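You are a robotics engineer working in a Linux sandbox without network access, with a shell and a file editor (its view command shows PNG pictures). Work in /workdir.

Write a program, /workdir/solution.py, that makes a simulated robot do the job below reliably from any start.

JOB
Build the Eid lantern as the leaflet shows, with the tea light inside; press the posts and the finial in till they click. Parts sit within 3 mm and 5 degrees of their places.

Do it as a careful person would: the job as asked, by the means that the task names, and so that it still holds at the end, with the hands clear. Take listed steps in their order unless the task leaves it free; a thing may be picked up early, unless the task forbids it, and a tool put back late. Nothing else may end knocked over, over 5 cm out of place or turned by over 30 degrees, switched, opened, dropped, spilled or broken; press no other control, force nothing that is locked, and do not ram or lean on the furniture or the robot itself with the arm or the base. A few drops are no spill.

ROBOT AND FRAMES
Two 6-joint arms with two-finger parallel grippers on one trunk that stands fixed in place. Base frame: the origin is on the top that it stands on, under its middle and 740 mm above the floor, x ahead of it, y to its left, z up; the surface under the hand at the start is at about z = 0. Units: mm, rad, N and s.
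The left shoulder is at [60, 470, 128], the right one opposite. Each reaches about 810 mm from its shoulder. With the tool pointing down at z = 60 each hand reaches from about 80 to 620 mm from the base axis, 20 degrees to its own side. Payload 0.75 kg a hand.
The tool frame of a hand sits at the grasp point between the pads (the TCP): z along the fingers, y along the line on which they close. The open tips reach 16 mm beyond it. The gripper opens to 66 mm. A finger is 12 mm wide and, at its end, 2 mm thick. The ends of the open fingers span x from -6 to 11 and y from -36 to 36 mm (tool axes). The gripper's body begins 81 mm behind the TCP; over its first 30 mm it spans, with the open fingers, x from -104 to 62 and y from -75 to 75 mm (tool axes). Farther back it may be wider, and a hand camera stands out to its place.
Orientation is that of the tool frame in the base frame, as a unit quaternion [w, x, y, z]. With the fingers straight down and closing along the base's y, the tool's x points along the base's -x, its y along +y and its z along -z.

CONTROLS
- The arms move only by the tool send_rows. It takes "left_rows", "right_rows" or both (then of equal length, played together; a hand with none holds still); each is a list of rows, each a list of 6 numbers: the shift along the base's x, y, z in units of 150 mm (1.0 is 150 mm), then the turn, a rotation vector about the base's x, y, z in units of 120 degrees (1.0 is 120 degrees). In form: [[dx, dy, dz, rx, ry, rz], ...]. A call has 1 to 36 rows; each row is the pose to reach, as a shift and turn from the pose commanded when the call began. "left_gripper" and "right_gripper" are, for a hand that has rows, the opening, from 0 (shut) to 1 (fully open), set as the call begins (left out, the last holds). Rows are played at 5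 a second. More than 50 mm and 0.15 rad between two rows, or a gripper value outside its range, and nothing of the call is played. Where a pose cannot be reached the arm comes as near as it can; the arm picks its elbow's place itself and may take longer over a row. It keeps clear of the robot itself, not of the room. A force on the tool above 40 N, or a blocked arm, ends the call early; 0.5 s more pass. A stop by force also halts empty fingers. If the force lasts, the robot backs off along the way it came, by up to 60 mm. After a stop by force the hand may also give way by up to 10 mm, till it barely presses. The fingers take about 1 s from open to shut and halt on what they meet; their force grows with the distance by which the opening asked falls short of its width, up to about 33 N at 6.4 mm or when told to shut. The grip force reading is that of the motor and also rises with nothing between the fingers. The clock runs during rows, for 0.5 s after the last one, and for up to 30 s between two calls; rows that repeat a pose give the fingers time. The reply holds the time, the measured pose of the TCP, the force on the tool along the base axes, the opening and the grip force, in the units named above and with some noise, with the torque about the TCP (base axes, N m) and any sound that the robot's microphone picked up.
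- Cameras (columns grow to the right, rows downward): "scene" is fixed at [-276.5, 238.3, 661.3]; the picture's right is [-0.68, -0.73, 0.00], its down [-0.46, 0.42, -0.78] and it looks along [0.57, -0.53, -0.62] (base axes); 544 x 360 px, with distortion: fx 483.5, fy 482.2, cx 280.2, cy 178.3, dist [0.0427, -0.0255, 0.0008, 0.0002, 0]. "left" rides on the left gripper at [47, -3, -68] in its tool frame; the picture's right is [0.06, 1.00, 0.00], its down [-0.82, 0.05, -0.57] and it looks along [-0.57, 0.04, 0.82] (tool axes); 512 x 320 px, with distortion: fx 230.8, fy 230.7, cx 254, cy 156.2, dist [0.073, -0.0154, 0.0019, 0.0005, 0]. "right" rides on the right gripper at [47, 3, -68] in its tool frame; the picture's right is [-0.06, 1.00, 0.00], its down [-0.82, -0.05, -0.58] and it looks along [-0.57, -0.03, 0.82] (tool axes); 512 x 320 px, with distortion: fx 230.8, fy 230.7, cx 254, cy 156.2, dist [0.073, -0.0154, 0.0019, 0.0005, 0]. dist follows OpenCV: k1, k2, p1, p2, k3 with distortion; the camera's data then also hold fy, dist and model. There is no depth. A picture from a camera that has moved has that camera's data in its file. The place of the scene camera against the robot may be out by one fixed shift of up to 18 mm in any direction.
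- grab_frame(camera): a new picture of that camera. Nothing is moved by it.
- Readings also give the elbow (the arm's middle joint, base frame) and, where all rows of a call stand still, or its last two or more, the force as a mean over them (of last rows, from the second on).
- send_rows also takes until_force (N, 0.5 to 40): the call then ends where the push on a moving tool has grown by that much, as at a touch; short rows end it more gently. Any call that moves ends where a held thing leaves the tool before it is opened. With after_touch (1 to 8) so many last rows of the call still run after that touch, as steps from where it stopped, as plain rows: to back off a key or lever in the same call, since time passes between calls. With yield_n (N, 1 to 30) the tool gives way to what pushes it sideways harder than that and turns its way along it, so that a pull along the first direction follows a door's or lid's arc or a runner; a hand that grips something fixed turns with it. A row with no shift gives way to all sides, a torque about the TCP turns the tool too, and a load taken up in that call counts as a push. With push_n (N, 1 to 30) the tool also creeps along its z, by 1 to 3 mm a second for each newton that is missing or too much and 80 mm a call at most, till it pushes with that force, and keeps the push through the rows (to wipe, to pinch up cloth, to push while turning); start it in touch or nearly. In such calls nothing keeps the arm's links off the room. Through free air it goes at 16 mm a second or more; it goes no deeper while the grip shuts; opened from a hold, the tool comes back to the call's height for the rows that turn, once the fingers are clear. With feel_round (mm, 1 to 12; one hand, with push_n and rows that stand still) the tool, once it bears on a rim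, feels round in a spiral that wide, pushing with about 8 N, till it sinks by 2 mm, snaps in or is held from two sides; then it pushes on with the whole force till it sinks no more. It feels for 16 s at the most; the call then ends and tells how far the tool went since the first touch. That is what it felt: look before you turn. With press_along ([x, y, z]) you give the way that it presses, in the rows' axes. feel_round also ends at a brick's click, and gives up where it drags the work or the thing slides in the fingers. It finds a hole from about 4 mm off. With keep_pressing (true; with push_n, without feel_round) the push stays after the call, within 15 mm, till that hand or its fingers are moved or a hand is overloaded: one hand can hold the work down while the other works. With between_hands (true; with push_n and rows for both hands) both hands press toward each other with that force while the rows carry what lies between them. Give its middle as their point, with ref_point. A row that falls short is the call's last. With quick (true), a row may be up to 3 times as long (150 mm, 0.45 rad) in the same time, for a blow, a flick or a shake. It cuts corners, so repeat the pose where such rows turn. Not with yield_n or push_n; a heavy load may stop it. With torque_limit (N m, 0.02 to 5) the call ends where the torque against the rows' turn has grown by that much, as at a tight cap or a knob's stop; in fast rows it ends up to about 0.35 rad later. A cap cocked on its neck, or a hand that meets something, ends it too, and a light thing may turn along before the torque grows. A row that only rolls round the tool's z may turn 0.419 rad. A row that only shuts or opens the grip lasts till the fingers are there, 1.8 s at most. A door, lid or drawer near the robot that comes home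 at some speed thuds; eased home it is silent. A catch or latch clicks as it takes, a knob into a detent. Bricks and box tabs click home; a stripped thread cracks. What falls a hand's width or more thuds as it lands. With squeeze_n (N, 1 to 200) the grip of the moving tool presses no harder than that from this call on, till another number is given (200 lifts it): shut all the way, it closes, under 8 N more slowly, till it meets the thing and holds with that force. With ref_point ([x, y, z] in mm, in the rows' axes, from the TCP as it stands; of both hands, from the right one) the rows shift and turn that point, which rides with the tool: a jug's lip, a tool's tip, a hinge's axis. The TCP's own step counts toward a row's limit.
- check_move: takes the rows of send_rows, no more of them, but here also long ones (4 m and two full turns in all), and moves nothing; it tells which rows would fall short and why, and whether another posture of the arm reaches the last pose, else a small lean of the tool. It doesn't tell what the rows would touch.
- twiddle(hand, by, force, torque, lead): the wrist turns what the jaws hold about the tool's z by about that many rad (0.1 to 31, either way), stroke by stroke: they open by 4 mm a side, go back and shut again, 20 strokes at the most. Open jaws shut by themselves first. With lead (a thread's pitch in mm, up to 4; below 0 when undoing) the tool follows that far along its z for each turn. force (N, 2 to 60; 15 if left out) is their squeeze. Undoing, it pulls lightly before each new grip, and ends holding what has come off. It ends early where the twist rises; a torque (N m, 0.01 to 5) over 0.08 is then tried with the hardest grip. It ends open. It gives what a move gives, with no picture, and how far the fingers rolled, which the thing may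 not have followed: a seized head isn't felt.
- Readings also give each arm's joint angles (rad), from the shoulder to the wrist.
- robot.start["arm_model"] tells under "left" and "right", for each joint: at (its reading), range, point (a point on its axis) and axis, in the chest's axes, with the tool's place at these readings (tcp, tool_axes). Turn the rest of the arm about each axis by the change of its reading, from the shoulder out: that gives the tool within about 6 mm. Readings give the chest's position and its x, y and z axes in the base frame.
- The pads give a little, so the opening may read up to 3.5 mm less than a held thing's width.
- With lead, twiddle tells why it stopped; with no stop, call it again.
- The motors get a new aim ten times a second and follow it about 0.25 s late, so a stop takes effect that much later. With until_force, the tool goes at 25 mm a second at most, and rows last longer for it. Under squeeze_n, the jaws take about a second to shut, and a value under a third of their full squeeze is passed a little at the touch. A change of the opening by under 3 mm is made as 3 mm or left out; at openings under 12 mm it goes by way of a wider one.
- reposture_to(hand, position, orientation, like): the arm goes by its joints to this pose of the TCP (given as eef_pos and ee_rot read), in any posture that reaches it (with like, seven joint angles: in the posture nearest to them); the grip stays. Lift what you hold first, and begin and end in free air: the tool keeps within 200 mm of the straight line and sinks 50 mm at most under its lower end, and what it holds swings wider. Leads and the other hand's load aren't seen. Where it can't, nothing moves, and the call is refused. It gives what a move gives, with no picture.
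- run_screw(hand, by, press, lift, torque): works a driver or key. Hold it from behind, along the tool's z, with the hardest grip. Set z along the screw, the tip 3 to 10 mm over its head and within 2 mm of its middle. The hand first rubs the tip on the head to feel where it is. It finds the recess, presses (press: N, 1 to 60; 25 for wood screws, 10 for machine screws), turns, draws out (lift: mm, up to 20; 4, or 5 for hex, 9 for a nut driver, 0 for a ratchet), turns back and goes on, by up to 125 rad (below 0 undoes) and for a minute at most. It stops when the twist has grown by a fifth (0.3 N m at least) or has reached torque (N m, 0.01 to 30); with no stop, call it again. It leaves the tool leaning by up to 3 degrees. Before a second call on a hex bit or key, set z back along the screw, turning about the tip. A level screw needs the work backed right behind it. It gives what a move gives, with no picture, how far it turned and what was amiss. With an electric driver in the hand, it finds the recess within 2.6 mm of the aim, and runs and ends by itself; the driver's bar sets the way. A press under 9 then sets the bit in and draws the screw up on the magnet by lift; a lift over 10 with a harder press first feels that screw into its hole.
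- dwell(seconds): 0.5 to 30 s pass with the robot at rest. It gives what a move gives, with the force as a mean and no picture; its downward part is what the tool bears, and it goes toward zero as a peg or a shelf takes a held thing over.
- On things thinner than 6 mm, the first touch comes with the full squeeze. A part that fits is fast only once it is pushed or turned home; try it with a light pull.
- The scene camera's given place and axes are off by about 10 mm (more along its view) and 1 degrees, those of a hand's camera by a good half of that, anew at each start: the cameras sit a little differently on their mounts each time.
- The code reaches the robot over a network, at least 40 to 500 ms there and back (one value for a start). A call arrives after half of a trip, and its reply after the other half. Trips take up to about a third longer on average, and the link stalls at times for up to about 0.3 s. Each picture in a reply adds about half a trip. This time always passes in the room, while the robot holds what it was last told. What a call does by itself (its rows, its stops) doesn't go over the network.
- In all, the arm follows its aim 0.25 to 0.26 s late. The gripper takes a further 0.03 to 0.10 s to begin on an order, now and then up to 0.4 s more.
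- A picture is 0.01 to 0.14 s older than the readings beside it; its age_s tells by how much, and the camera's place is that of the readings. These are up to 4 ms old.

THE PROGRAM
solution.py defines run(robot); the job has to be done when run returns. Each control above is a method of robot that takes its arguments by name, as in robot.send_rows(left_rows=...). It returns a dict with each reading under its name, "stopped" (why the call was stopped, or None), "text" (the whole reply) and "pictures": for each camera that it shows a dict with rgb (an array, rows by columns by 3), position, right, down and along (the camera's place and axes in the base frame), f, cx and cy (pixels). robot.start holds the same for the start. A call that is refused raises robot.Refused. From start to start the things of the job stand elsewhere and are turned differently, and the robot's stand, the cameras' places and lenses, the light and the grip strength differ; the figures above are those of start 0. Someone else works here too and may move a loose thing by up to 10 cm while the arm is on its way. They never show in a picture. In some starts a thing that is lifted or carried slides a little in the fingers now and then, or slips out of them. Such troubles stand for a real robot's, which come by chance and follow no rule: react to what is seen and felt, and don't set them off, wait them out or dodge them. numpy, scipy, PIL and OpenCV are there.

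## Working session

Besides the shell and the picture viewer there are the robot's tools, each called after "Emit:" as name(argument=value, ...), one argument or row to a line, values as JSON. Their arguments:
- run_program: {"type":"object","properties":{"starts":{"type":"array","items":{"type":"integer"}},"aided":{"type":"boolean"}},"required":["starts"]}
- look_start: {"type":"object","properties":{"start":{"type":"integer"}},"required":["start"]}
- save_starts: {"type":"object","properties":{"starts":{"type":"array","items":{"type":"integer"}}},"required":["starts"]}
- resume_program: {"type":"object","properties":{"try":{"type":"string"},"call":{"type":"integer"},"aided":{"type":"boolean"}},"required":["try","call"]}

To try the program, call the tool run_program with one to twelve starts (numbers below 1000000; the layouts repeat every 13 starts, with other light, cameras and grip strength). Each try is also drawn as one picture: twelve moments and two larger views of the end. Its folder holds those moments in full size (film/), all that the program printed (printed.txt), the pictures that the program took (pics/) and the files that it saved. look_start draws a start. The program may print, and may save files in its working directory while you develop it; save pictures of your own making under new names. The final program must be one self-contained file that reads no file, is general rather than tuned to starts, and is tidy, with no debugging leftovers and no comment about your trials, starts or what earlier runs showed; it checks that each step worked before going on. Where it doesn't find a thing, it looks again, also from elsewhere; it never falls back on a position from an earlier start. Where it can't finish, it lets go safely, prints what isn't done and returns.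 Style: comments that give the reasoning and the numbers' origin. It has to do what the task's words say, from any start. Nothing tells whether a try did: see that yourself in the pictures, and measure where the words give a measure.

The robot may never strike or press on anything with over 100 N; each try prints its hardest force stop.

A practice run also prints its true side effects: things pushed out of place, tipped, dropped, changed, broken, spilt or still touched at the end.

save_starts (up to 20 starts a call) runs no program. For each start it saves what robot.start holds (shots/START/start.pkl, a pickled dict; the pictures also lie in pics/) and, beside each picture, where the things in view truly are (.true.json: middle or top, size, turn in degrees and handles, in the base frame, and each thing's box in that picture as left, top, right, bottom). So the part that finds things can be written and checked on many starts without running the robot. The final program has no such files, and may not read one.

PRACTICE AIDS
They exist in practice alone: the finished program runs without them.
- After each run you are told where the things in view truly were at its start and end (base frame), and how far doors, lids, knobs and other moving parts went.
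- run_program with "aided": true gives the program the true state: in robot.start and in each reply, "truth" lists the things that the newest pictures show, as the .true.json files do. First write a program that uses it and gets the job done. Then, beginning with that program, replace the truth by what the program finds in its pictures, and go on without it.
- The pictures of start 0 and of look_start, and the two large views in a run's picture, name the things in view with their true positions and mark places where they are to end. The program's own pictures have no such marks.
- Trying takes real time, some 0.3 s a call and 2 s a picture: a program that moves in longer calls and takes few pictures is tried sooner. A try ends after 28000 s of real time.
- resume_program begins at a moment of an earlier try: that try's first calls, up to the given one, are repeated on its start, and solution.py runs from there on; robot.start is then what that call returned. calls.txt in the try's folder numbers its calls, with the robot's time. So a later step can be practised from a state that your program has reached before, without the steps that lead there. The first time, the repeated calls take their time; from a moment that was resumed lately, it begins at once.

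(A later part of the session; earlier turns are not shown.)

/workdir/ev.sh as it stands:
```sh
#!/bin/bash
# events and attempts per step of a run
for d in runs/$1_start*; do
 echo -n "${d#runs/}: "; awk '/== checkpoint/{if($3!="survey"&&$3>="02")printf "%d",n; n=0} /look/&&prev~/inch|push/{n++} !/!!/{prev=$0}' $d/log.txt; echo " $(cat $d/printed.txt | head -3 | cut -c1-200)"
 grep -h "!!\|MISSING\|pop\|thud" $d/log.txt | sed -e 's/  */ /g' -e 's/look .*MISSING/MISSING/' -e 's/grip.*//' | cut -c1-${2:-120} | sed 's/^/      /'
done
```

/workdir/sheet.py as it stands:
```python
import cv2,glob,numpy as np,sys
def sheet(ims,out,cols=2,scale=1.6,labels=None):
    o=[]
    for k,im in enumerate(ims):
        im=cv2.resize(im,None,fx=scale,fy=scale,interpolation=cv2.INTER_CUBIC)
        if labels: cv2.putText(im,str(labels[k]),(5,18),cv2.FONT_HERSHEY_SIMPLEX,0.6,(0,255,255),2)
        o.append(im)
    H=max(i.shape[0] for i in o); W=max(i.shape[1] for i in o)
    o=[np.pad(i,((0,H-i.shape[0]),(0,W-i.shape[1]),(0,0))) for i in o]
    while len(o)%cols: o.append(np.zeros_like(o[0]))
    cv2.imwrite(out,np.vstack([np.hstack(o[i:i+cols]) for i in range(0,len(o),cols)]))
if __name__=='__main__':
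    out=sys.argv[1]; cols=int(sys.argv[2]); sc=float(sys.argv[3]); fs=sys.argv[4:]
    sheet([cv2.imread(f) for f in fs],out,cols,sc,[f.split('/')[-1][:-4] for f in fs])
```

Emit:
run_program(
  starts=[56,57,67,68,69,70,71,72,73,74,75,76],
  aided=true,
)

```text
start 56: the program ran to its end; ended at 681 s after 394 calls; force stops 0; side effects: none; picture: runs/050_start56/film.png
truly, at the start (base frame, mm): lantern base middle [281.0, -191.0, 11.0], turned 177.0 degrees; green lantern panel middle [462.0, -46.0, 57.0], turned -96.0 degrees; purple lantern panel middle [428.0, -43.0, 57.0], turned -96.0 degrees; purple lantern panel middle [360.0, -36.0, 57.0], turned -96.0 degrees; green lantern panel middle [394.0, -40.0, 57.0], turned -96.0 degrees; battery tea light middle [349.0, -537.0, 18.0], turned -109.0 degrees; lantern roof middle [376.0, -325.0, 39.0], turned -88.0 degrees; lantern post middle [258.0, 2.0, 65.0], turned -96.0 degrees; lantern post middle [252.0, -54.0, 65.0], turned -96.0 degrees; lantern post middle [312.0, -4.0, 65.0], turned -96.0 degrees; lantern post middle [307.0, -59.0, 65.0], turned -96.0 degrees; crescent finial middle [203.0, -482.0, 9.0], turned 40.0 degrees; lantern parts rack middle [349.0, -35.0, 11.0], turned -96.0 degrees; lantern parts board middle [325.0, -405.0, 10.0], turned -90.0 degrees; green t-shirt middle [304.0, 208.0, 23.0], its own corners (two of the hem, then the upper outer ends) [[215.0, 188.0, 2.0], [285.0, 129.0, 15.0], [359.0, 120.0, 11.0], [269.0, 309.0, 1.0]], the middle of its top edge [411.0, 175.0, 14.0], 24% lying open; lantern leaflet middle [612.0, -211.0, 133.0], turned -92.0 degrees
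truly, at the end (base frame, mm): lantern base middle [274.0, -202.0, 11.0], turned 180.0 degrees; green lantern panel middle [317.0, -201.0, 67.0], turned -90.0 degrees; purple lantern panel middle [275.0, -244.0, 67.0], turned -180.0 degrees; purple lantern panel middle [275.0, -159.0, 67.0], turned 180.0 degrees; green lantern panel middle [233.0, -202.0, 67.0], turned -90.0 degrees; lantern roof middle [274.0, -202.0, 142.0], turned -90.0 degrees; lantern post middle [232.0, -243.0, 62.0], turned -90.0 degrees; lantern post middle [233.0, -159.0, 62.0], turned -90.0 degrees; lantern post middle [316.0, -244.0, 62.0], turned -179.0 degrees; lantern post middle [317.0, -160.0, 62.0], turned -89.0 degrees; crescent finial middle [274.0, -202.0, 186.0], turned -91.0 degrees; green t-shirt middle [304.0, 208.0, 23.0], its own corners (two of the hem, then the upper outer ends) [[215.0, 188.0, 2.0], [285.0, 129.0, 15.0], [359.0, 120.0, 11.0], [269.0, 309.0, 1.0]], the middle of its top edge [411.0, 175.0, 14.0], 24% lying open; lantern parts rack middle [350.0, -35.0, 11.0], turned -95.0 degrees; lantern parts board middle [325.0, -405.0, 10.0], turned -90.0 degrees
The lantern is built.

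start 57: the program ran to its end; ended at 711 s after 397 calls; force stops 0; side effects: none; picture: runs/050_start57/film.png
truly, at the start (base frame, mm): lantern base middle [274.0, -146.0, 11.0], turned 178.0 degrees; green lantern panel middle [318.0, 32.0, 57.0], turned -89.0 degrees; purple lantern panel middle [284.0, 31.0, 57.0], turned -89.0 degrees; purple lantern panel middle [216.0, 31.0, 57.0], turned -89.0 degrees; green lantern panel middle [250.0, 31.0, 57.0], turned -89.0 degrees; battery tea light middle [409.0, -84.0, 18.0], turned -82.0 degrees; lantern roof middle [350.0, -438.0, 37.0], turned -121.0 degrees; lantern post middle [110.0, 57.0, 65.0], turned -89.0 degrees; lantern post middle [111.0, 1.0, 65.0], turned -89.0 degrees; lantern post middle [165.0, 58.0, 65.0], turned -89.0 degrees; lantern post middle [166.0, 2.0, 65.0], turned -89.0 degrees; crescent finial middle [93.0, -329.0, 9.0], turned 139.0 degrees; lantern parts board middle [272.0, -367.0, 10.0], turned -68.0 degrees; lantern leaflet middle [560.0, -200.0, 133.0], turned -92.0 degrees; green t-shirt middle [254.0, 258.0, 23.0], its own corners (two of the hem, then the upper outer ends) [[165.0, 238.0, 2.0], [235.0, 179.0, 15.0], [309.0, 170.0, 11.0], [219.0, 359.0, 1.0]], the middle of its top edge [361.0, 225.0, 14.0], 24% lying open
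truly, at the end (base frame, mm): lantern base middle [274.0, -155.0, 11.0], turned 177.0 degrees; purple lantern panel middle [277.0, -112.0, 67.0], turned 177.0 degrees; green lantern panel middle [232.0, -152.0, 67.0], turned -93.0 degrees; lantern roof middle [273.0, -154.0, 142.0], turned -3.0 degrees; lantern post middle [230.0, -194.0, 62.0], turned -94.0 degrees; lantern post middle [235.0, -110.0, 62.0], turned -94.0 degrees; lantern post middle [318.0, -115.0, 62.0], turned -94.0 degrees; crescent finial middle [273.0, -154.0, 186.0], turned -94.0 degrees; green t-shirt middle [254.0, 258.0, 23.0], its own corners (two of the hem, then the upper outer ends) [[165.0, 238.0, 2.0], [235.0, 179.0, 15.0], [309.0, 170.0, 11.0], [219.0, 359.0, 1.0]], the middle of its top edge [361.0, 225.0, 14.0], 24% lying open; lantern parts rack middle [206.0, 30.0, 11.0], turned -89.0 degrees; lantern parts board middle [272.0, -367.0, 10.0], turned -68.0 degrees
The lantern is built.

start 67: the program ran to its end; ended at 128 s after 84 calls; force stops 0; side effects: none; picture: runs/050_start67/film.png
truly, at the start (base frame, mm): lantern base middle [330.0, -213.0, 11.0], turned 171.0 degrees; green lantern panel middle [420.0, 38.0, 57.0], turned -67.0 degrees; purple lantern panel middle [389.0, 25.0, 57.0], turned -67.0 degrees; purple lantern panel middle [326.0, -2.0, 57.0], turned -67.0 degrees; green lantern panel middle [357.0, 11.0, 57.0], turned -67.0 degrees; battery tea light middle [229.0, -354.0, 26.0], turned -151.0 degrees; lantern roof middle [423.0, -448.0, 39.0], turned 1.0 degrees; lantern post middle [218.0, -18.0, 65.0], turned -67.0 degrees; lantern post middle [240.0, -69.0, 65.0], turned -67.0 degrees; lantern post middle [269.0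, 4.0, 65.0], turned -67.0 degrees; lantern post middle [290.0, -48.0, 65.0], turned -67.0 degrees; crescent finial middle [151.0, -272.0, 9.0], turned 148.0 degrees; green t-shirt middle [304.0, 208.0, 23.0], its own corners (two of the hem, then the upper outer ends) [[215.0, 188.0, 2.0], [285.0, 129.0, 15.0], [359.0, 120.0, 11.0], [269.0, 309.0, 1.0]], the middle of its top edge [411.0, 175.0, 14.0], 24% lying open; lantern parts board middle [321.0, -439.0, 10.0], turned -98.0 degrees; lantern leaflet middle [619.0, -220.0, 133.0], turned -90.0 degrees; lantern parts rack middle [316.0, -6.0, 11.0], turned -67.0 degrees
truly, at the end (base frame, mm): lantern base middle [327.0, -216.0, 11.0], turned 171.0 degrees; green lantern panel middle [420.0, 38.0, 57.0], turned -67.0 degrees; purple lantern panel middle [389.0, 24.0, 57.0], turned -67.0 degrees; purple lantern panel middle [326.0, -2.0, 57.0], turned -67.0 degrees; green lantern panel middle [357.0, 11.0, 57.0], turned -67.0 degrees; battery tea light middle [229.0, -354.0, 26.0], turned -151.0 degrees; lantern roof middle [423.0, -448.0, 39.0], turned 1.0 degrees; lantern post middle [211.0, -21.0, 66.0], turned -67.0 degrees; lantern post middle [240.0, -70.0, 65.0], turned -67.0 degrees; lantern post middle [244.0, -6.0, 65.0], turned -67.0 degrees; lantern post middle [376.0, -181.0, 62.0], turned -9.0 degrees; crescent finial middle [174.0, -260.0, 9.0], turned 180.0 degrees; lantern parts rack middle [316.0, -7.0, 11.0], turned -67.0 degrees; green t-shirt middle [304.0, 208.0, 23.0], its own corners (two of the hem, then the upper outer ends) [[215.0, 188.0, 2.0], [285.0, 129.0, 15.0], [359.0, 120.0, 11.0], [269.0, 309.0, 1.0]], the middle of its top edge [411.0, 175.0, 14.0], 24% lying open
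Stopped: the post has fallen, and the hand can take it only standing. Not in place: post, post, post, tea light, purple panel, green panel, purple panel, green panel, roof, finial.

start 68: the program ran to its end; ended at 808 s after 531 calls; force stops 0; side effects: none; picture: runs/050_start68/film.png
truly, at the start (base frame, mm): lantern base middle [425.0, -204.0, 11.0], turned 83.0 degrees; green lantern panel middle [356.0, 36.0, 57.0], turned -66.0 degrees; purple lantern panel middle [325.0, 22.0, 57.0], turned -66.0 degrees; purple lantern panel middle [263.0, -6.0, 57.0], turned -66.0 degrees; green lantern panel middle [294.0, 8.0, 57.0], turned -66.0 degrees; battery tea light middle [200.0, -519.0, 18.0], turned -153.0 degrees; lantern roof middle [191.0, -316.0, 37.0], turned -117.0 degrees; lantern post middle [155.0, -24.0, 65.0], turned -66.0 degrees; lantern post middle [178.0, -75.0, 65.0], turned -66.0 degrees; lantern post middle [205.0, -1.0, 65.0], turned -66.0 degrees; lantern post middle [228.0, -52.0, 65.0], turned -66.0 degrees; crescent finial middle [311.0, -223.0, 9.0], turned -28.0 degrees; lantern parts rack middle [253.0, -10.0, 11.0], turned -66.0 degrees; green t-shirt middle [304.0, 208.0, 23.0], its own corners (two of the hem, then the upper outer ends) [[215.0, 188.0, 2.0], [285.0, 129.0, 15.0], [359.0, 120.0, 11.0], [269.0, 309.0, 1.0]], the middle of its top edge [411.0, 175.0, 14.0], 24% lying open; lantern parts board middle [289.0, -397.0, 10.0], turned -93.0 degrees; lantern leaflet middle [619.0, -220.0, 133.0], turned -90.0 degrees
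truly, at the end (base frame, mm): lantern base middle [420.0, -206.0, 11.0], turned 82.0 degrees; green lantern panel middle [425.0, -164.0, 67.0], turned 173.0 degrees; purple lantern panel middle [462.0, -211.0, 67.0], turned -97.0 degrees; purple lantern panel middle [378.0, -201.0, 67.0], turned -97.0 degrees; green lantern panel middle [415.0, -247.0, 67.0], turned 172.0 degrees; lantern roof middle [419.0, -207.0, 142.0], turned 172.0 degrees; lantern post middle [373.0, -242.0, 62.0], turned 172.0 degrees; lantern post middle [384.0, -158.0, 62.0], turned -98.0 degrees; lantern post middle [456.0, -253.0, 62.0], turned 173.0 degrees; lantern post middle [467.0, -169.0, 62.0], turned -97.0 degrees; crescent finial middle [419.0, -206.0, 186.0], turned -8.0 degrees; green t-shirt middle [304.0, 208.0, 23.0], its own corners (two of the hem, then the upper outer ends) [[215.0, 188.0, 2.0], [285.0, 129.0, 15.0], [359.0, 120.0, 11.0], [269.0, 309.0, 1.0]], the middle of its top edge [411.0, 175.0, 14.0], 24% lying open; lantern leaflet middle [619.0, -220.0, 133.0], turned -90.0 degrees; lantern parts board middle [289.0, -397.0, 10.0], turned -93.0 degrees
The lantern is built.

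start 69: the program ran to its end; ended at 642 s after 432 calls; force stops 1, the hardest at 54 N; side effects: none; picture: runs/050_start69/film.png
truly, at the start (base frame, mm): lantern base middle [281.0, -191.0, 11.0], turned 177.0 degrees; green lantern panel middle [462.0, -46.0, 57.0], turned -96.0 degrees; purple lantern panel middle [428.0, -43.0, 57.0], turned -96.0 degrees; purple lantern panel middle [360.0, -36.0, 57.0], turned -96.0 degrees; green lantern panel middle [394.0, -40.0, 57.0], turned -96.0 degrees; battery tea light middle [349.0, -537.0, 18.0], turned -109.0 degrees; lantern roof middle [376.0, -325.0, 39.0], turned -88.0 degrees; lantern post middle [258.0, 2.0, 65.0], turned -96.0 degrees; lantern post middle [252.0, -54.0, 65.0], turned -96.0 degrees; lantern post middle [312.0, -4.0, 65.0], turned -96.0 degrees; lantern post middle [307.0, -59.0, 65.0], turned -96.0 degrees; crescent finial middle [203.0, -482.0, 9.0], turned 40.0 degrees; green t-shirt middle [304.0, 208.0, 23.0], its own corners (two of the hem, then the upper outer ends) [[215.0, 188.0, 2.0], [285.0, 129.0, 15.0], [359.0, 120.0, 11.0], [269.0, 309.0, 1.0]], the middle of its top edge [411.0, 175.0, 14.0], 24% lying open; lantern parts board middle [325.0, -405.0, 10.0], turned -90.0 degrees; lantern leaflet middle [612.0, -211.0, 133.0], turned -92.0 degrees; lantern parts rack middle [349.0, -35.0, 11.0], turned -96.0 degrees
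truly, at the end (base frame, mm): lantern base middle [274.0, -206.0, 11.0], turned 179.0 degrees; purple lantern panel middle [275.0, -163.0, 67.0], turned 180.0 degrees; green lantern panel middle [232.0, -205.0, 67.0], turned -90.0 degrees; lantern roof middle [274.0, -206.0, 142.0], turned -90.0 degrees; lantern post middle [232.0, -247.0, 62.0], turned -91.0 degrees; lantern post middle [233.0, -163.0, 62.0], turned -92.0 degrees; lantern post middle [316.0, -248.0, 62.0], turned -90.0 degrees; lantern post middle [317.0, -164.0, 62.0], turned -91.0 degrees; crescent finial middle [274.0, -205.0, 186.0], turned -90.0 degrees; green t-shirt middle [304.0, 208.0, 23.0], its own corners (two of the hem, then the upper outer ends) [[215.0, 188.0, 2.0], [285.0, 129.0, 15.0], [359.0, 120.0, 11.0], [269.0, 309.0, 1.0]], the middle of its top edge [411.0, 175.0, 14.0], 24% lying open; lantern leaflet middle [612.0, -211.0, 133.0], turned -92.0 degrees; lantern parts rack middle [350.0, -36.0, 11.0], turned -95.0 degrees; lantern parts board middle [324.0, -406.0, 10.0], turned -90.0 degrees
The lantern is built.

start 70: the program ran to its end; ended at 581 s after 405 calls; force stops 0; side effects: none; picture: runs/050_start70/film.png
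truly, at the start (base frame, mm): lantern base middle [274.0, -146.0, 11.0], turned 178.0 degrees; green lantern panel middle [318.0, 32.0, 57.0], turned -89.0 degrees; purple lantern panel middle [284.0, 31.0, 57.0], turned -89.0 degrees; purple lantern panel middle [216.0, 31.0, 57.0], turned -89.0 degrees; green lantern panel middle [250.0, 31.0, 57.0], turned -89.0 degrees; battery tea light middle [409.0, -83.0, 18.0], turned -82.0 degrees; lantern roof middle [350.0, -438.0, 37.0], turned -121.0 degrees; lantern post middle [110.0, 57.0, 65.0], turned -89.0 degrees; lantern post middle [111.0, 1.0, 65.0], turned -89.0 degrees; lantern post middle [165.0, 58.0, 65.0], turned -89.0 degrees; lantern post middle [166.0, 2.0, 65.0], turned -89.0 degrees; crescent finial middle [94.0, -329.0, 9.0], turned 139.0 degrees; lantern parts rack middle [205.0, 31.0, 11.0], turned -89.0 degrees; lantern parts board middle [272.0, -367.0, 10.0], turned -68.0 degrees; green t-shirt middle [254.0, 258.0, 23.0], its own corners (two of the hem, then the upper outer ends) [[165.0, 238.0, 2.0], [235.0, 179.0, 15.0], [309.0, 170.0, 11.0], [219.0, 359.0, 1.0]], the middle of its top edge [361.0, 225.0, 14.0], 24% lying open; lantern leaflet middle [560.0, -200.0, 133.0], turned -92.0 degrees
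truly, at the end (base frame, mm): lantern base middle [265.0, -157.0, 11.0], turned 175.0 degrees; green lantern panel middle [307.0, -160.0, 67.0], turned -95.0 degrees; purple lantern panel middle [262.0, -199.0, 67.0], turned 175.0 degrees; purple lantern panel middle [269.0, -115.0, 67.0], turned 175.0 degrees; green lantern panel middle [223.0, -153.0, 67.0], turned -95.0 degrees; battery tea light middle [265.0, -158.0, 36.0], turned -53.0 degrees; lantern roof middle [264.0, -157.0, 142.0], turned -5.0 degrees; lantern post middle [220.0, -195.0, 62.0], turned -95.0 degrees; lantern post middle [227.0, -112.0, 62.0], turned -96.0 degrees; lantern post middle [311.0, -119.0, 62.0], turned -95.0 degrees; crescent finial middle [265.0, -156.0, 186.0], turned -96.0 degrees; green t-shirt middle [254.0, 258.0, 23.0], its own corners (two of the hem, then the upper outer ends) [[165.0, 238.0, 2.0], [235.0, 179.0, 15.0], [309.0, 170.0, 11.0], [219.0, 359.0, 1.0]], the middle of its top edge [361.0, 225.0, 14.0], 24% lying open; lantern parts rack middle [205.0, 30.0, 11.0], turned -89.0 degrees; lantern parts board middle [272.0, -367.0, 10.0], turned -68.0 degrees
The lantern is built.

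start 71: the program ran to its end; ended at 154 s after 88 calls; force stops 0; side effects: none; picture: runs/050_start71/film.png
truly, at the start (base frame, mm): lantern base middle [338.0, -187.0, 11.0], turned -96.0 degrees; green lantern panel middle [402.0, 19.0, 57.0], turned -95.0 degrees; purple lantern panel middle [368.0, 22.0, 57.0], turned -95.0 degrees; purple lantern panel middle [300.0, 28.0, 57.0], turned -95.0 degrees; green lantern panel middle [334.0, 25.0, 57.0], turned -95.0 degrees; battery tea light middle [145.0, -158.0, 18.0], turned 165.0 degrees; lantern roof middle [319.0, -487.0, 37.0], turned -119.0 degrees; lantern post middle [198.0, 65.0, 65.0], turned -95.0 degrees; lantern post middle [193.0, 10.0, 65.0], turned -95.0 degrees; lantern post middle [252.0, 60.0, 65.0], turned -95.0 degrees; lantern post middle [247.0, 5.0, 65.0], turned -95.0 degrees; crescent finial middle [353.0, -372.0, 17.0], turned -174.0 degrees; green t-shirt middle [304.0, 258.0, 23.0], its own corners (two of the hem, then the upper outer ends) [[215.0, 238.0, 2.0], [285.0, 179.0, 15.0], [359.0, 170.0, 11.0], [269.0, 359.0, 1.0]], the middle of its top edge [411.0, 225.0, 14.0], 24% lying open; lantern parts board middle [280.0, -383.0, 10.0], turned -113.0 degrees; lantern leaflet middle [587.0, -235.0, 133.0], turned -90.0 degrees
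truly, at the end (base frame, mm): lantern base middle [337.0, -189.0, 11.0], turned -96.0 degrees; green lantern panel middle [402.0, 19.0, 57.0], turned -95.0 degrees; purple lantern panel middle [368.0, 22.0, 57.0], turned -95.0 degrees; purple lantern panel middle [300.0, 28.0, 57.0], turned -95.0 degrees; green lantern panel middle [334.0, 25.0, 57.0], turned -95.0 degrees; battery tea light middle [145.0, -158.0, 18.0], turned 165.0 degrees; lantern roof middle [319.0, -486.0, 37.0], turned -119.0 degrees; lantern post middle [198.0, 66.0, 65.0], turned -95.0 degrees; lantern post middle [193.0, 10.0, 65.0], turned -95.0 degrees; lantern post middle [317.0, -227.0, 26.0], turned -8.0 degrees; lantern post middle [383.0, -151.0, 62.0], turned -96.0 degrees; crescent finial middle [268.0, -344.0, 17.0], turned 92.0 degrees; lantern leaflet middle [587.0, -235.0, 133.0], turned -90.0 degrees; green t-shirt middle [304.0, 258.0, 23.0], its own corners (two of the hem, then the upper outer ends) [[215.0, 238.0, 2.0], [285.0, 179.0, 15.0], [359.0, 170.0, 11.0], [269.0, 359.0, 1.0]], the middle of its top edge [411.0, 225.0, 14.0], 24% lying open; lantern parts board middle [280.0, -382.0, 10.0], turned -113.0 degrees; lantern parts rack middle [290.0, 29.0, 11.0], turned -95.0 degrees
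Stopped: the post has fallen, and the hand can take it only standing. Not in place: post, post, post, tea light, purple panel, green panel, purple panel, green panel, roof, finial.

start 72: the program ran to its end; ended at 601 s after 416 calls; force stops 0; side effects: none; picture: runs/050_start72/film.png
truly, at the start (base frame, mm): lantern base middle [372.0, -252.0, 11.0], turned 140.0 degrees; green lantern panel middle [381.0, -18.0, 57.0], turned -94.0 degrees; purple lantern panel middle [347.0, -16.0, 57.0], turned -94.0 degrees; purple lantern panel middle [279.0, -11.0, 57.0], turned -94.0 degrees; green lantern panel middle [313.0, -13.0, 57.0], turned -94.0 degrees; battery tea light middle [127.0, -339.0, 18.0], turned 2.0 degrees; lantern roof middle [384.0, -474.0, 39.0], turned 73.0 degrees; lantern post middle [175.0, 24.0, 65.0], turned -94.0 degrees; lantern post middle [172.0, -32.0, 65.0], turned -94.0 degrees; lantern post middle [230.0, 20.0, 65.0], turned -94.0 degrees; lantern post middle [226.0, -36.0, 65.0], turned -94.0 degrees; crescent finial middle [233.0, -281.0, 9.0], turned -175.0 degrees; lantern parts rack middle [268.0, -10.0, 11.0], turned -94.0 degrees; green t-shirt middle [304.0, 208.0, 23.0], its own corners (two of the hem, then the upper outer ends) [[215.0, 188.0, 2.0], [285.0, 129.0, 15.0], [359.0, 120.0, 11.0], [269.0, 309.0, 1.0]], the middle of its top edge [411.0, 175.0, 14.0], 24% lying open; lantern parts board middle [313.0, -444.0, 10.0], turned -92.0 degrees; lantern leaflet middle [584.0, -268.0, 133.0], turned -91.0 degrees
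truly, at the end (base frame, mm): lantern base middle [368.0, -256.0, 11.0], turned 140.0 degrees; green lantern panel middle [400.0, -283.0, 67.0], turned -130.0 degrees; purple lantern panel middle [341.0, -288.0, 67.0], turned 140.0 degrees; purple lantern panel middle [396.0, -224.0, 67.0], turned 140.0 degrees; green lantern panel middle [336.0, -228.0, 67.0], turned -131.0 degrees; lantern roof middle [368.0, -256.0, 142.0], turned 139.0 degrees; lantern post middle [309.0, -261.0, 62.0], turned -131.0 degrees; lantern post middle [363.0, -197.0, 62.0], turned -130.0 degrees; lantern post middle [373.0, -315.0, 62.0], turned -130.0 degrees; crescent finial middle [368.0, -256.0, 186.0], turned 49.0 degrees; green t-shirt middle [304.0, 208.0, 23.0], its own corners (two of the hem, then the upper outer ends) [[215.0, 188.0, 2.0], [285.0, 129.0, 15.0], [359.0, 120.0, 11.0], [269.0, 309.0, 1.0]], the middle of its top edge [411.0, 175.0, 14.0], 24% lying open; lantern parts rack middle [268.0, -11.0, 11.0], turned -94.0 degrees; lantern leaflet middle [584.0, -268.0, 133.0], turned -91.0 degrees; lantern parts board middle [313.0, -444.0, 10.0], turned -92.0 degrees
The lantern is built.

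start 73: the program ran to its end; ended at 598 s after 420 calls; force stops 0; side effects: none; picture: runs/050_start73/film.png
truly, at the start (base frame, mm): lantern base middle [281.0, -224.0, 11.0], turned -102.0 degrees; green lantern panel middle [381.0, -54.0, 57.0], turned -106.0 degrees; purple lantern panel middle [348.0, -45.0, 57.0], turned -106.0 degrees; purple lantern panel middle [283.0, -26.0, 57.0], turned -106.0 degrees; green lantern panel middle [316.0, -35.0, 57.0], turned -106.0 degrees; battery tea light middle [397.0, -202.0, 18.0], turned -54.0 degrees; lantern roof middle [386.0, -456.0, 37.0], turned 0.0 degrees; lantern post middle [190.0, 31.0, 65.0], turned -106.0 degrees; lantern post middle [174.0, -23.0, 65.0], turned -106.0 degrees; lantern post middle [242.0, 16.0, 65.0], turned -106.0 degrees; lantern post middle [226.0, -38.0, 65.0], turned -106.0 degrees; crescent finial middle [459.0, -275.0, 9.0], turned 101.0 degrees; lantern parts rack middle [273.0, -23.0, 11.0], turned -106.0 degrees; green t-shirt middle [304.0, 208.0, 23.0], its own corners (two of the hem, then the upper outer ends) [[215.0, 188.0, 2.0], [285.0, 129.0, 15.0], [359.0, 120.0, 11.0], [269.0, 309.0, 1.0]], the middle of its top edge [411.0, 175.0, 14.0], 24% lying open; lantern parts board middle [295.0, -395.0, 10.0], turned -96.0 degrees; lantern leaflet middle [605.0, -221.0, 133.0], turned -90.0 degrees
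truly, at the end (base frame, mm): lantern base middle [274.0, -232.0, 11.0], turned -102.0 degrees; green lantern panel middle [315.0, -240.0, 67.0], turned -102.0 degrees; purple lantern panel middle [264.0, -272.0, 67.0], turned 168.0 degrees; purple lantern panel middle [282.0, -190.0, 67.0], turned 168.0 degrees; green lantern panel middle [232.0, -223.0, 67.0], turned -102.0 degrees; battery tea light middle [274.0, -232.0, 36.0], turned -33.0 degrees; lantern roof middle [273.0, -231.0, 142.0], turned 78.0 degrees; lantern post middle [224.0, -264.0, 62.0], turned -102.0 degrees; lantern post middle [242.0, -182.0, 62.0], turned -103.0 degrees; lantern post middle [306.0, -282.0, 62.0], turned -102.0 degrees; lantern post middle [324.0, -199.0, 62.0], turned -102.0 degrees; crescent finial middle [273.0, -231.0, 186.0], turned -102.0 degrees; green t-shirt middle [304.0, 208.0, 23.0], its own corners (two of the hem, then the upper outer ends) [[215.0, 188.0, 2.0], [285.0, 129.0, 15.0], [359.0, 120.0, 11.0], [269.0, 309.0, 1.0]], the middle of its top edge [411.0, 175.0, 14.0], 24% lying open; lantern parts rack middle [272.0, -23.0, 11.0], turned -106.0 degrees; lantern parts board middle [295.0, -395.0, 10.0], turned -96.0 degrees
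The lantern is built.

start 74: the program ran to its end; ended at 552 s after 375 calls; force stops 0; side effects: none; picture: runs/050_start74/film.png
truly, at the start (base frame, mm): lantern base middle [367.0, -228.0, 11.0], turned 6.0 degrees; green lantern panel middle [350.0, -14.0, 57.0], turned -79.0 degrees; purple lantern panel middle [317.0, -20.0, 57.0], turned -79.0 degrees; purple lantern panel middle [250.0, -34.0, 57.0], turned -79.0 degrees; green lantern panel middle [283.0, -27.0, 57.0], turned -79.0 degrees; battery tea light middle [239.0, -374.0, 26.0], turned 86.0 degrees; lantern roof middle [387.0, -434.0, 39.0], turned 162.0 degrees; lantern post middle [141.0, -27.0, 65.0], turned -79.0 degrees; lantern post middle [152.0, -82.0, 65.0], turned -79.0 degrees; lantern post middle [195.0, -16.0, 65.0], turned -79.0 degrees; lantern post middle [206.0, -71.0, 65.0], turned -79.0 degrees; crescent finial middle [270.0, -523.0, 9.0], turned 141.0 degrees; lantern parts rack middle [240.0, -36.0, 11.0], turned -79.0 degrees; lantern parts board middle [280.0, -409.0, 10.0], turned -90.0 degrees; green t-shirt middle [304.0, 208.0, 23.0], its own corners (two of the hem, then the upper outer ends) [[215.0, 188.0, 2.0], [285.0, 129.0, 15.0], [359.0, 120.0, 11.0], [269.0, 309.0, 1.0]], the middle of its top edge [411.0, 175.0, 14.0], 24% lying open; lantern leaflet middle [619.0, -220.0, 133.0], turned -90.0 degrees
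truly, at the end (base frame, mm): lantern base middle [365.0, -230.0, 11.0], turned 3.0 degrees; green lantern panel middle [364.0, -188.0, 67.0], turned -177.0 degrees; purple lantern panel middle [408.0, -227.0, 67.0], turned -87.0 degrees; purple lantern panel middle [323.0, -232.0, 67.0], turned -87.0 degrees; green lantern panel middle [368.0, -272.0, 67.0], turned -177.0 degrees; lantern roof middle [366.0, -230.0, 142.0], turned -177.0 degrees; lantern post middle [326.0, -274.0, 62.0], turned -177.0 degrees; lantern post middle [321.0, -190.0, 62.0], turned -177.0 degrees; lantern post middle [405.0, -186.0, 62.0], turned -177.0 degrees; crescent finial middle [367.0, -230.0, 186.0], turned -177.0 degrees; green t-shirt middle [304.0, 208.0, 23.0], its own corners (two of the hem, then the upper outer ends) [[215.0, 188.0, 2.0], [285.0, 129.0, 15.0], [359.0, 120.0, 11.0], [269.0, 309.0, 1.0]], the middle of its top edge [411.0, 175.0, 14.0], 24% lying open; lantern parts rack middle [239.0, -36.0, 11.0], turned -79.0 degrees; lantern leaflet middle [619.0, -220.0, 133.0], turned -90.0 degrees; lantern parts board middle [280.0, -409.0, 10.0], turned -90.0 degrees
The lantern is built.

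start 75: the program ran to its end; ended at 696 s after 366 calls; force stops 0; side effects: none; picture: runs/050_start75/film.png
truly, at the start (base frame, mm): lantern base middle [386.0, -207.0, 11.0], turned 75.0 degrees; green lantern panel middle [336.0, 7.0, 57.0], turned -85.0 degrees; purple lantern panel middle [302.0, 5.0, 57.0], turned -85.0 degrees; purple lantern panel middle [234.0, -1.0, 57.0], turned -85.0 degrees; green lantern panel middle [268.0, 2.0, 57.0], turned -85.0 degrees; battery tea light middle [246.0, -347.0, 26.0], turned -134.0 degrees; lantern roof middle [190.0, -162.0, 31.0], turned 107.0 degrees; lantern post middle [126.0, 19.0, 65.0], turned -85.0 degrees; lantern post middle [131.0, -37.0, 65.0], turned -85.0 degrees; lantern post middle [181.0, 23.0, 65.0], turned -85.0 degrees; lantern post middle [186.0, -33.0, 65.0], turned -85.0 degrees; crescent finial middle [424.0, -365.0, 9.0], turned -32.0 degrees; lantern parts rack middle [223.0, -2.0, 11.0], turned -85.0 degrees; lantern parts board middle [286.0, -376.0, 10.0], turned -88.0 degrees; green t-shirt middle [254.0, 258.0, 23.0], its own corners (two of the hem, then the upper outer ends) [[165.0, 238.0, 2.0], [235.0, 179.0, 15.0], [309.0, 170.0, 11.0], [219.0, 359.0, 1.0]], the middle of its top edge [361.0, 225.0, 14.0], 24% lying open; lantern leaflet middle [571.0, -110.0, 133.0], turned -90.0 degrees
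truly, at the end (base frame, mm): lantern base middle [380.0, -210.0, 11.0], turned 76.0 degrees; green lantern panel middle [420.0, -221.0, 67.0], turned -104.0 degrees; purple lantern panel middle [370.0, -250.0, 67.0], turned 166.0 degrees; purple lantern panel middle [391.0, -170.0, 67.0], turned 166.0 degrees; green lantern panel middle [340.0, -199.0, 67.0], turned -104.0 degrees; lantern roof middle [380.0, -210.0, 142.0], turned 76.0 degrees; lantern post middle [329.0, -240.0, 62.0], turned -104.0 degrees; lantern post middle [350.0, -159.0, 62.0], turned -105.0 degrees; lantern post middle [431.0, -179.0, 62.0], turned -104.0 degrees; crescent finial middle [380.0, -210.0, 186.0], turned 76.0 degrees; green t-shirt middle [254.0, 258.0, 23.0], its own corners (two of the hem, then the upper outer ends) [[165.0, 238.0, 2.0], [235.0, 179.0, 15.0], [309.0, 170.0, 11.0], [219.0, 359.0, 1.0]], the middle of its top edge [361.0, 225.0, 14.0], 24% lying open; lantern parts rack middle [223.0, -2.0, 11.0], turned -85.0 degrees; lantern leaflet middle [571.0, -110.0, 133.0], turned -90.0 degrees; lantern parts board middle [286.0, -376.0, 10.0], turned -88.0 degrees
The lantern is built.

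start 76: the program ran to its end; ended at 626 s after 420 calls; force stops 0; side effects: none; picture: runs/050_start76/film.png
truly, at the start (base frame, mm): lantern base middle [402.0, -250.0, 11.0], turned -7.0 degrees; green lantern panel middle [416.0, -57.0, 57.0], turned -91.0 degrees; purple lantern panel middle [382.0, -57.0, 57.0], turned -91.0 degrees; purple lantern panel middle [314.0, -56.0, 57.0], turned -91.0 degrees; green lantern panel middle [348.0, -56.0, 57.0], turned -91.0 degrees; battery tea light middle [409.0, -365.0, 26.0], turned -110.0 degrees; lantern roof middle [167.0, -213.0, 31.0], turned -14.0 degrees; lantern post middle [208.0, -27.0, 65.0], turned -91.0 degrees; lantern post middle [208.0, -83.0, 65.0], turned -91.0 degrees; lantern post middle [263.0, -27.0, 65.0], turned -91.0 degrees; lantern post middle [263.0, -83.0, 65.0], turned -91.0 degrees; crescent finial middle [373.0, -458.0, 17.0], turned 154.0 degrees; lantern parts board middle [308.0, -423.0, 10.0], turned -94.0 degrees; green t-shirt middle [304.0, 208.0, 23.0], its own corners (two of the hem, then the upper outer ends) [[215.0, 188.0, 2.0], [285.0, 129.0, 15.0], [359.0, 120.0, 11.0], [269.0, 309.0, 1.0]], the middle of its top edge [411.0, 175.0, 14.0], 24% lying open; lantern leaflet middle [604.0, -239.0, 133.0], turned -90.0 degrees
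truly, at the end (base frame, mm): lantern base middle [392.0, -258.0, 11.0], turned -7.0 degrees; green lantern panel middle [398.0, -217.0, 67.0], turned 173.0 degrees; purple lantern panel middle [350.0, -252.0, 67.0], turned -97.0 degrees; lantern roof middle [391.0, -256.0, 142.0], turned -97.0 degrees; lantern post middle [345.0, -294.0, 62.0], turned 173.0 degrees; lantern post middle [356.0, -211.0, 62.0], turned -99.0 degrees; lantern post middle [439.0, -221.0, 62.0], turned 173.0 degrees; crescent finial middle [391.0, -256.0, 186.0], turned -7.0 degrees; green t-shirt middle [304.0, 208.0, 23.0], its own corners (two of the hem, then the upper outer ends) [[215.0, 188.0, 2.0], [285.0, 129.0, 15.0], [359.0, 120.0, 11.0], [269.0, 309.0, 1.0]], the middle of its top edge [411.0, 175.0, 14.0], 24% lying open; lantern leaflet middle [604.0, -239.0, 133.0], turned -90.0 degrees; lantern parts rack middle [305.0, -56.0, 11.0], turned -90.0 degrees; lantern parts board middle [309.0, -423.0, 10.0], turned -94.0 degrees
The lantern is built.
```

```bash
cd /workdir; ./ev.sh 050 150 | grep -v SLIDE; sed -n '/checkpoint 02/,$p' runs/050_start67/log.txt | cut -c1-230 | head -70
```

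```text
050_start56: 11111111111 The lantern is built.
050_start57: 11111111111 The lantern is built.
050_start67: 10 Stopped: the post has fallen, and the hand can take it only standing. Not in place: post, post, post, tea light, purple panel, green panel, purple panel, green panel, roof, finial.
       71 106.8 !! LOST post held [-92.8 204.67 143.82] [ 1.82 2.25 32.01] o0.0 stopped in row 6 (right hand): the held thing left the tool; the commanded p
       76 MISSING ['post'] -> tool [278.4 4.1 152.2]
       76 MISSING ['post'] -> tool [278.4 4. 152.2]
       78 MISSING ['post'] -> tool [280.9 3.4 193.7]
       78 MISSING ['post'] -> tool [280.9 3.4 193.6]
       80 MISSING ['post'] -> tool [278.1 2.6 156.5]
       80 MISSING ['post'] -> tool [278. 2.5 156.5]
       82 MISSING ['post'] -> tool [281.3 3.6 194.4]
       82 MISSING ['post'] -> tool [281.3 3.5 194.3]
       83 !! SEARCH post
       log('%3d !! SEARCH'%s.robot.n,thing.name); r=old(s,thing,*a,**k); log(' found',thing.name,six(s.world.where(thing))*[1,1,1,57.3,57.3,57.3]); return r
050_start68: 11111211111 The lantern is built.
       !! NOT seated purple panel [ 0.97 -0.31 2.45 0.34 0.63 0.26]
      !! MOVED crescent finial [ 305. -232. 9.] -> [ 319. -184. 9.] yaw -56.0 tilt 92
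      !! MOVED crescent finial [ 319. -184. 9.] -> [ 315. -176. 10.] yaw -50.0 tilt 86
      388 MISSING ['finial', 'finial'] -> tool [ 310.1 -219.5 77.2]
      388 MISSING ['finial', 'finial'] -> tool [ 310.1 -219.5 77.2]
      388 !! SEARCH finial
      !! MOVED crescent finial [ 315. -176. 10.] -> [ 339. -140. 9.] yaw 138.0 tilt 92
       !! Trouble the hand finds no way to take the finial
       !! SHOVE finial [ 360.63 -130.96 11.63]
      !! MOVED crescent finial [ 341. -141. 9.] -> [ 255. -142. 9.] yaw 139.0 tilt 92
      399 !! SEARCH finial
      404 MISSING ['finial', 'finial'] -> tool [ 279.5 -131.8 34.1]
      412 MISSING ['finial'] 
      412 MISSING ['finial'] 
      421 MISSING ['finial', 'finial'] -> tool [ 266.8 -149.1 75.5]
      421 MISSING ['finial', 'finial'] -> tool [ 266.8 -149.1 75.5]
      421 !! SEARCH finial
       !! Trouble the hand finds no way to take the finial
       !! SHOVE finial [ 270.68 -131.21 5.78]
      !! MOVED crescent finial [ 267. -133. 9.] -> [ 216. -188. 9.] yaw -121.0 tilt 92
      432 !! SEARCH finial
       !! Trouble the hand cannot reach [ 212. -179. 33.]
       !! SHOVE finial [ 222.75 -170.53 6.26]
      !! MOVED crescent finial [ 203. -179. 9.] -> [ 135. -223. 9.] yaw 164.0 tilt 92
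      462 !! SEARCH finial
050_start69: 11111111111 The lantern is built.
       20 43.5 !! LOST finial held [ -73.34 -284.36 21.51] [ 83.51 -40.19 -32.17] o0.0 stopped in row 4 (right hand): the held thing left the tool; the comm
       23 !! SEARCH finial
       !! Trouble the hand finds no way to take the finial
       !! SHOVE finial [ 184.05 -459.65 7.6 ]
      !! MOVED crescent finial [ 192. -470. 9.] -> [ 211. -537. 8.] yaw 31.0 tilt 104
       31 !! SEARCH finial
       !! Trouble there is no free way to [ 267. -575. 77.]
       !! SHOVE finial [ 255. -575. 9.4]
      380 !! SEARCH finial
      429 MISSING ['finial'] -> tool [ 179.6 -201.7 253.4]
      429 MISSING ['finial'] -> tool [ 179.6 -201.7 253.4]
050_start70: 11111111111 The lantern is built.
050_start71: 10 Stopped: the post has fallen, and the hand can take it only standing. Not in place: post, post, post, tea light, purple panel, green panel, purple panel, green panel, roof, finial.
      !! MOVED crescent finial [ 353. -372. 17.] -> [ 273. -342. 16.] yaw 79.0 tilt 107
      !! MOVED crescent finial [ 273. -342. 16.] -> [ 263. -340. 16.] yaw 82.0 tilt 108
       14 MISSING ['finial', 'finial'] -> tool [ 356.5 -371. 82.5]
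       14 MISSING ['finial', 'finial'] -> tool [ 356.5 -371. 82.5]
       14 !! SEARCH finial
       75 134.2 !! LOST post held [ 44.23 -41.65 52.42] [-0.24 -0.09 0.3 ] o0.0 stopped in row 26 (right hand): the held thing left the tool; the commanded 
       80 MISSING ['post'] -> tool [ 386.8 -239.2 150.7]
       80 MISSING ['post'] -> tool [ 386.8 -239.1 150.7]
       82 MISSING ['post'] -> tool [ 383. -237. 190.7]
       82 MISSING ['post'] -> tool [ 383. -237. 190.7]
       84 MISSING ['post'] -> tool [ 379.6 -237.2 151.8]
       84 MISSING ['post'] -> tool [ 379.6 -237.2 151.8]
       86 MISSING ['post'] -> tool [ 382.3 -234.8 192.2]
       86 MISSING ['post'] -> tool [ 382.2 -234.8 192.2]
       87 !! SEARCH post
       log('%3d !! SEARCH'%s.robot.n,thing.name); r=old(s,thing,*a,**k); log(' found',thing.name,six(s.world.where(thing))*[1,1,1,57.3,57.3,57.3]); return r
050_start72: 11111111111 The lantern is built.
050_start73: 11111111111 The lantern is built.
       42 73.1 !! LOST finial held [174.41 -23.29 27.82] [88.33 22.34 11.67] o0.0 stopped in row 6 (right hand): the held thing left the tool; the commanded
       45 !! SEARCH finial
050_start74: 11111111111 The lantern is built.
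050_start75: 11111111111 The lantern is built.
050_start76: 11111111111 The lantern is built.
      401 MISSING ['finial'] -> tool [ 400.1 -159.4 262.6]
      401 MISSING ['finial'] -> tool [ 400.1 -159.3 262.6]
== checkpoint 02 call 61 t 91.7
 62   94.6 travel   tool [279.5   3.5 169.4] F [-1.3 -4.  -1. ] o36.2  
 63   look rack 1.00/223 post 0.99/77 purple 1.00/32 green  1.00/27 purple 0.80/30 green  0.55/38 s1.1   -> tool [279.4   3.5 169.4]
 64   96.9 straight tool [279.7   3.9 131.9] F [2.1 3.7 0.3] o36.2  
 65   look rack 1.00/228 post 0.99/142 post 1.00/15 purple 1.00/31 green  1.00/31 purple 1.00/32 green  0.55/42 s1.4   -> tool [279.7   3.8 131.5]
 66   98.2 straight tool [279.1   2.2 113.7] F [ 0.3 -1.2  1.1] o36.2  
 67   99.2 inch     tool [279.3   2.8 109.5] F [-0.3 -1.7  0.2] o36.2  
 68  100.2 inch     tool [279.2   2.9 108.4] F [ 0.  -0.5 -0.3] o36.2  
 69  102.1 grip     tool [279.3   3.2 108.3] F [-0.7 -1.   2. ] o15.1  
 70  103.9 straight held [-93.3  206.06  46.48] [ 0.39 -0.05 32.21] F [ 0.9  2.1 -1. ] o15.1  
 71  106.8 !! LOST post held [-92.8  204.67 143.82] [ 1.82  2.25 32.01] o0.0 stopped in row 6 (right hand): the held thing left the tool; the commanded pose is now the measured one 
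 72  108.0 grip     held [-92.8  204.67 143.82] [ 1.82  2.25 32.01] F [0.  0.6 0.2] o0.0  
 73  109.7 rise     tool [279.2  -4.4 288.4] F [2.  3.9 1.7] o0.0  
 75  112.7 travel   tool [278.7   3.9 152.1] F [0.5 0.8 1.8] o0.0  
 76   look rack 0.99/180 post 0.96/24 purple 1.00/9 green  1.00/4 purple 0.80/5 green  0.50/8 s2.4 MISSING ['post']  -> tool [278.4   4.1 152.2]
 76   look rack 1.00/181 post 1.00/24 purple 1.00/9 green  1.00/4 purple 0.80/5 green  0.50/8 s1.5 MISSING ['post']  -> tool [278.4   4.  152.2]
 77  116.1 travel   tool [281.    3.4 193.7] F [-2.1 -4.4 -1.5] o0.0  
 78   look rack 1.00/174 purple 1.00/27 green  1.00/1 purple 1.00/4 green  1.00/4 s1.4 MISSING ['post']  -> tool [280.9   3.4 193.7]
 78   look rack 1.00/174 purple 1.00/27 green  1.00/1 purple 1.00/4 green  0.75/4 s0.5 MISSING ['post']  -> tool [280.9   3.4 193.6]
 79  119.3 travel   tool [278.1   2.2 156.6] F [2.8 5.7 1.1] o0.0  
 80   look rack 1.00/178 post 1.00/27 post 0.00/4 purple 0.88/16 green  1.00/4 purple 1.00/5 green  0.50/8 s1.7 MISSING ['post']  -> tool [278.1   2.6 156.5]
 80   look rack 1.00/178 post 1.00/26 post 0.00/6 purple 0.88/16 green  1.00/4 purple 0.80/5 green  0.50/8 s0.5 MISSING ['post']  -> tool [278.    2.5 156.5]
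 81  123.0 travel   tool [281.    3.6 194.3] F [-2.7 -4.7 -1.9] o0.0  
 82   look rack 1.00/175 purple 1.00/28 green  1.00/1 purple 1.00/4 green  0.50/4 s1.0 MISSING ['post']  -> tool [281.3   3.6 194.4]
 82   look rack 1.00/175 purple 1.00/28 green  1.00/1 purple 1.00/4 green  0.50/4 s0.4 MISSING ['post']  -> tool [281.3   3.5 194.3]
 83   !! SEARCH post
Traceback (most recent call last):
  File "solution.py", line 2101, in _
    try: old(s,*a)
         ~~~^^^^^^
  File "solution.py", line 1923, in do
    self.recover(part, grip)
    ~~~~~~~~~~~~^^^^^^^^^^^^
  File "solution.py", line 1812, in recover
    self.search(part)
    ~~~~~~~~~~~^^^^^^
  File "solution.py", line 2006, in <lambda>
    setattr(cls,name,lambda s,*a,**k:f(old,s,*a,**k))
                                     ~^^^^^^^^^^^^^^
  File "solution.py", line 2072, in _
    log('%3d   !! SEARCH'%s.robot.n,thing.name); r=old(s,thing,*a,**k); log('   found',thing.name,six(s.world.where(thing))*[1,1,1,57.3,57.3,57.3]); return r
                                                   ~~~^^^^^^^^^^^^^^^^
  File "solution.py", line 1250, in search
    raise Gone(f"the {thing.name} has fallen, and the hand can take it only standing")
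<run_path>.Gone: the post has fallen, and the hand can take it only standing

== checkpoint fail call 83 t 123.0
 84  128.2 rise     tool [282.5   4.  278. ] F [1.  3.9 1.5] o0.0  
```

```bash
cd /workdir && sed -n '/checkpoint 02/,$p' runs/050_start71/log.txt | cut -c1-230 | head -60
```

```text
== checkpoint 02 call 65 t 114.0
 66  116.7 travel   tool [257.6  61.6 170. ] F [-0.9 -4.2 -2. ] o36.1  
 67   look rack 1.00/108 post 0.94/118 post 0.96/129 purple 0.96/47 green  1.00/50 purple 0.97/38 green  1.00/3 s2.2   -> tool [257.8  61.4 170.5]
 68  119.6 straight tool [258.7  61.8 127.1] F [-0.4  1.5  0.5] o36.1  
 69   look rack 0.99/151 post 0.95/154 post 0.97/172 purple 0.98/62 green  0.77/52 purple 1.00/4 s4.6   -> tool [259.   62.7 126.5]
 70  121.2 straight tool [258.7  62.5 116.2] F [2.5 6.  0. ] o36.1  
 71  122.4 inch     tool [258.5  62.2 111.6] F [1.5 5.1 0.3] o36.1  
 72  123.6 inch     tool [258.7  62.1 109.3] F [ 1.8  6.9 -0.6] o36.1  
 73  125.7 grip     tool [258.4  60.7 110.5] F [-0.4 -0.4 -0.1] o15.1  
 74  127.7 straight held [-110.9   240.86   42.51] [-0.29  0.08  0.39] F [-2.1 -5.9 -1.6] o15.1  
 75  134.2 !! LOST post held [ 44.23 -41.65  52.42] [-0.24 -0.09  0.3 ] o0.0 stopped in row 26 (right hand): the held thing left the tool; the commanded pose is now the measured one 
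 76  135.6 grip     held [ 43.07 -41.84  52.21] [-0.11 -0.32  0.29] F [-1.2 -0.4 -0.5] o0.0  
 77  137.5 rise     tool [ 385.6 -235.   195.7] F [ 1.   0.8 -2.3] o0.0  
 79  140.1 travel   tool [ 385.9 -239.3  150.3] F [0.2 0.7 0.7] o0.0  
 80   look base 0.99/89 post 0.99/162 s1.3 MISSING ['post']  -> tool [ 386.8 -239.2  150.7]
 80   look base 0.99/89 post 0.99/162 s0.5 MISSING ['post']  -> tool [ 386.8 -239.1  150.7]
 81  143.2 travel   tool [ 382.6 -237.1  190.5] F [ 0.6  0.4 -0.6] o0.0  
 82   look base 0.99/78 post 0.96/110 s1.8 MISSING ['post']  -> tool [ 383.  -237.   190.7]
 82   look base 0.99/78 post 0.96/110 s0.3 MISSING ['post']  -> tool [ 383.  -237.   190.7]
 83  145.9 travel   tool [ 379.6 -237.2  151.8] F [-0.1  0.4  1.2] o0.0  
 84   look base 0.99/106 post 0.99/157 s1.7 MISSING ['post']  -> tool [ 379.6 -237.2  151.8]
 84   look base 0.99/106 post 0.99/157 s0.3 MISSING ['post']  -> tool [ 379.6 -237.2  151.8]
 85  148.6 travel   tool [ 382.2 -234.8  192. ] F [ 0.5  0.8 -0.6] o0.0  
 86   look base 0.99/78 post 0.99/107 s1.7 MISSING ['post']  -> tool [ 382.3 -234.8  192.2]
 86   look base 0.99/78 post 0.99/107 s0.2 MISSING ['post']  -> tool [ 382.2 -234.8  192.2]
 87   !! SEARCH post
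Traceback (most recent call last):
  File "solution.py", line 2101, in _
    try: old(s,*a)
         ~~~^^^^^^
  File "solution.py", line 1923, in do
    self.recover(part, grip)
    ~~~~~~~~~~~~^^^^^^^^^^^^
  File "solution.py", line 1812, in recover
    self.search(part)
    ~~~~~~~~~~~^^^^^^
  File "solution.py", line 2006, in <lambda>
    setattr(cls,name,lambda s,*a,**k:f(old,s,*a,**k))
                                     ~^^^^^^^^^^^^^^
  File "solution.py", line 2072, in _
    log('%3d   !! SEARCH'%s.robot.n,thing.name); r=old(s,thing,*a,**k); log('   found',thing.name,six(s.world.where(thing))*[1,1,1,57.3,57.3,57.3]); return r
                                                   ~~~^^^^^^^^^^^^^^^^
  File "solution.py", line 1250, in search
    raise Gone(f"the {thing.name} has fallen, and the hand can take it only standing")
<run_path>.Gone: the post has fallen, and the hand can take it only standing

== checkpoint fail call 87 t 148.6
 88  154.0 rise     tool [ 382.5 -234.9  272.1] F [-3.3 -1.5 -1.6] o0.0  
```

```bash
cd /workdir && cat > pix.py <<'E'
import glob,cv2,sys
from sheet import sheet
def pics(d):
    calls=[int(l.split()[0]) for l in open(d+'/calls.txt') if 'grab_frame' in l]
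    P=sorted(glob.glob(d+'/pics/*_right.png'))[1:]
    return dict(zip(calls[-len(P):],P))
if __name__=='__main__':
    ims=[];lab=[]
    for a in sys.argv[1:]:
        r,lo,hi=a.split(':'); m=pics('runs/'+r)
        for c in m:
            if int(lo)<=c<=int(hi): ims.append(cv2.resize(cv2.imread(m[c]),None,fx=1.25,fy=1.25)); lab.append(c)
    sheet(ims,'/tmp/a.png',3,1,lab)
E
python3 pix.py 050_start67:76:83 050_start71:80:84; python3 sheet.py /tmp/b.png 2 1 runs/050_start67/film/11* runs/050_start71/film/11*
```

```text
(no output)
```

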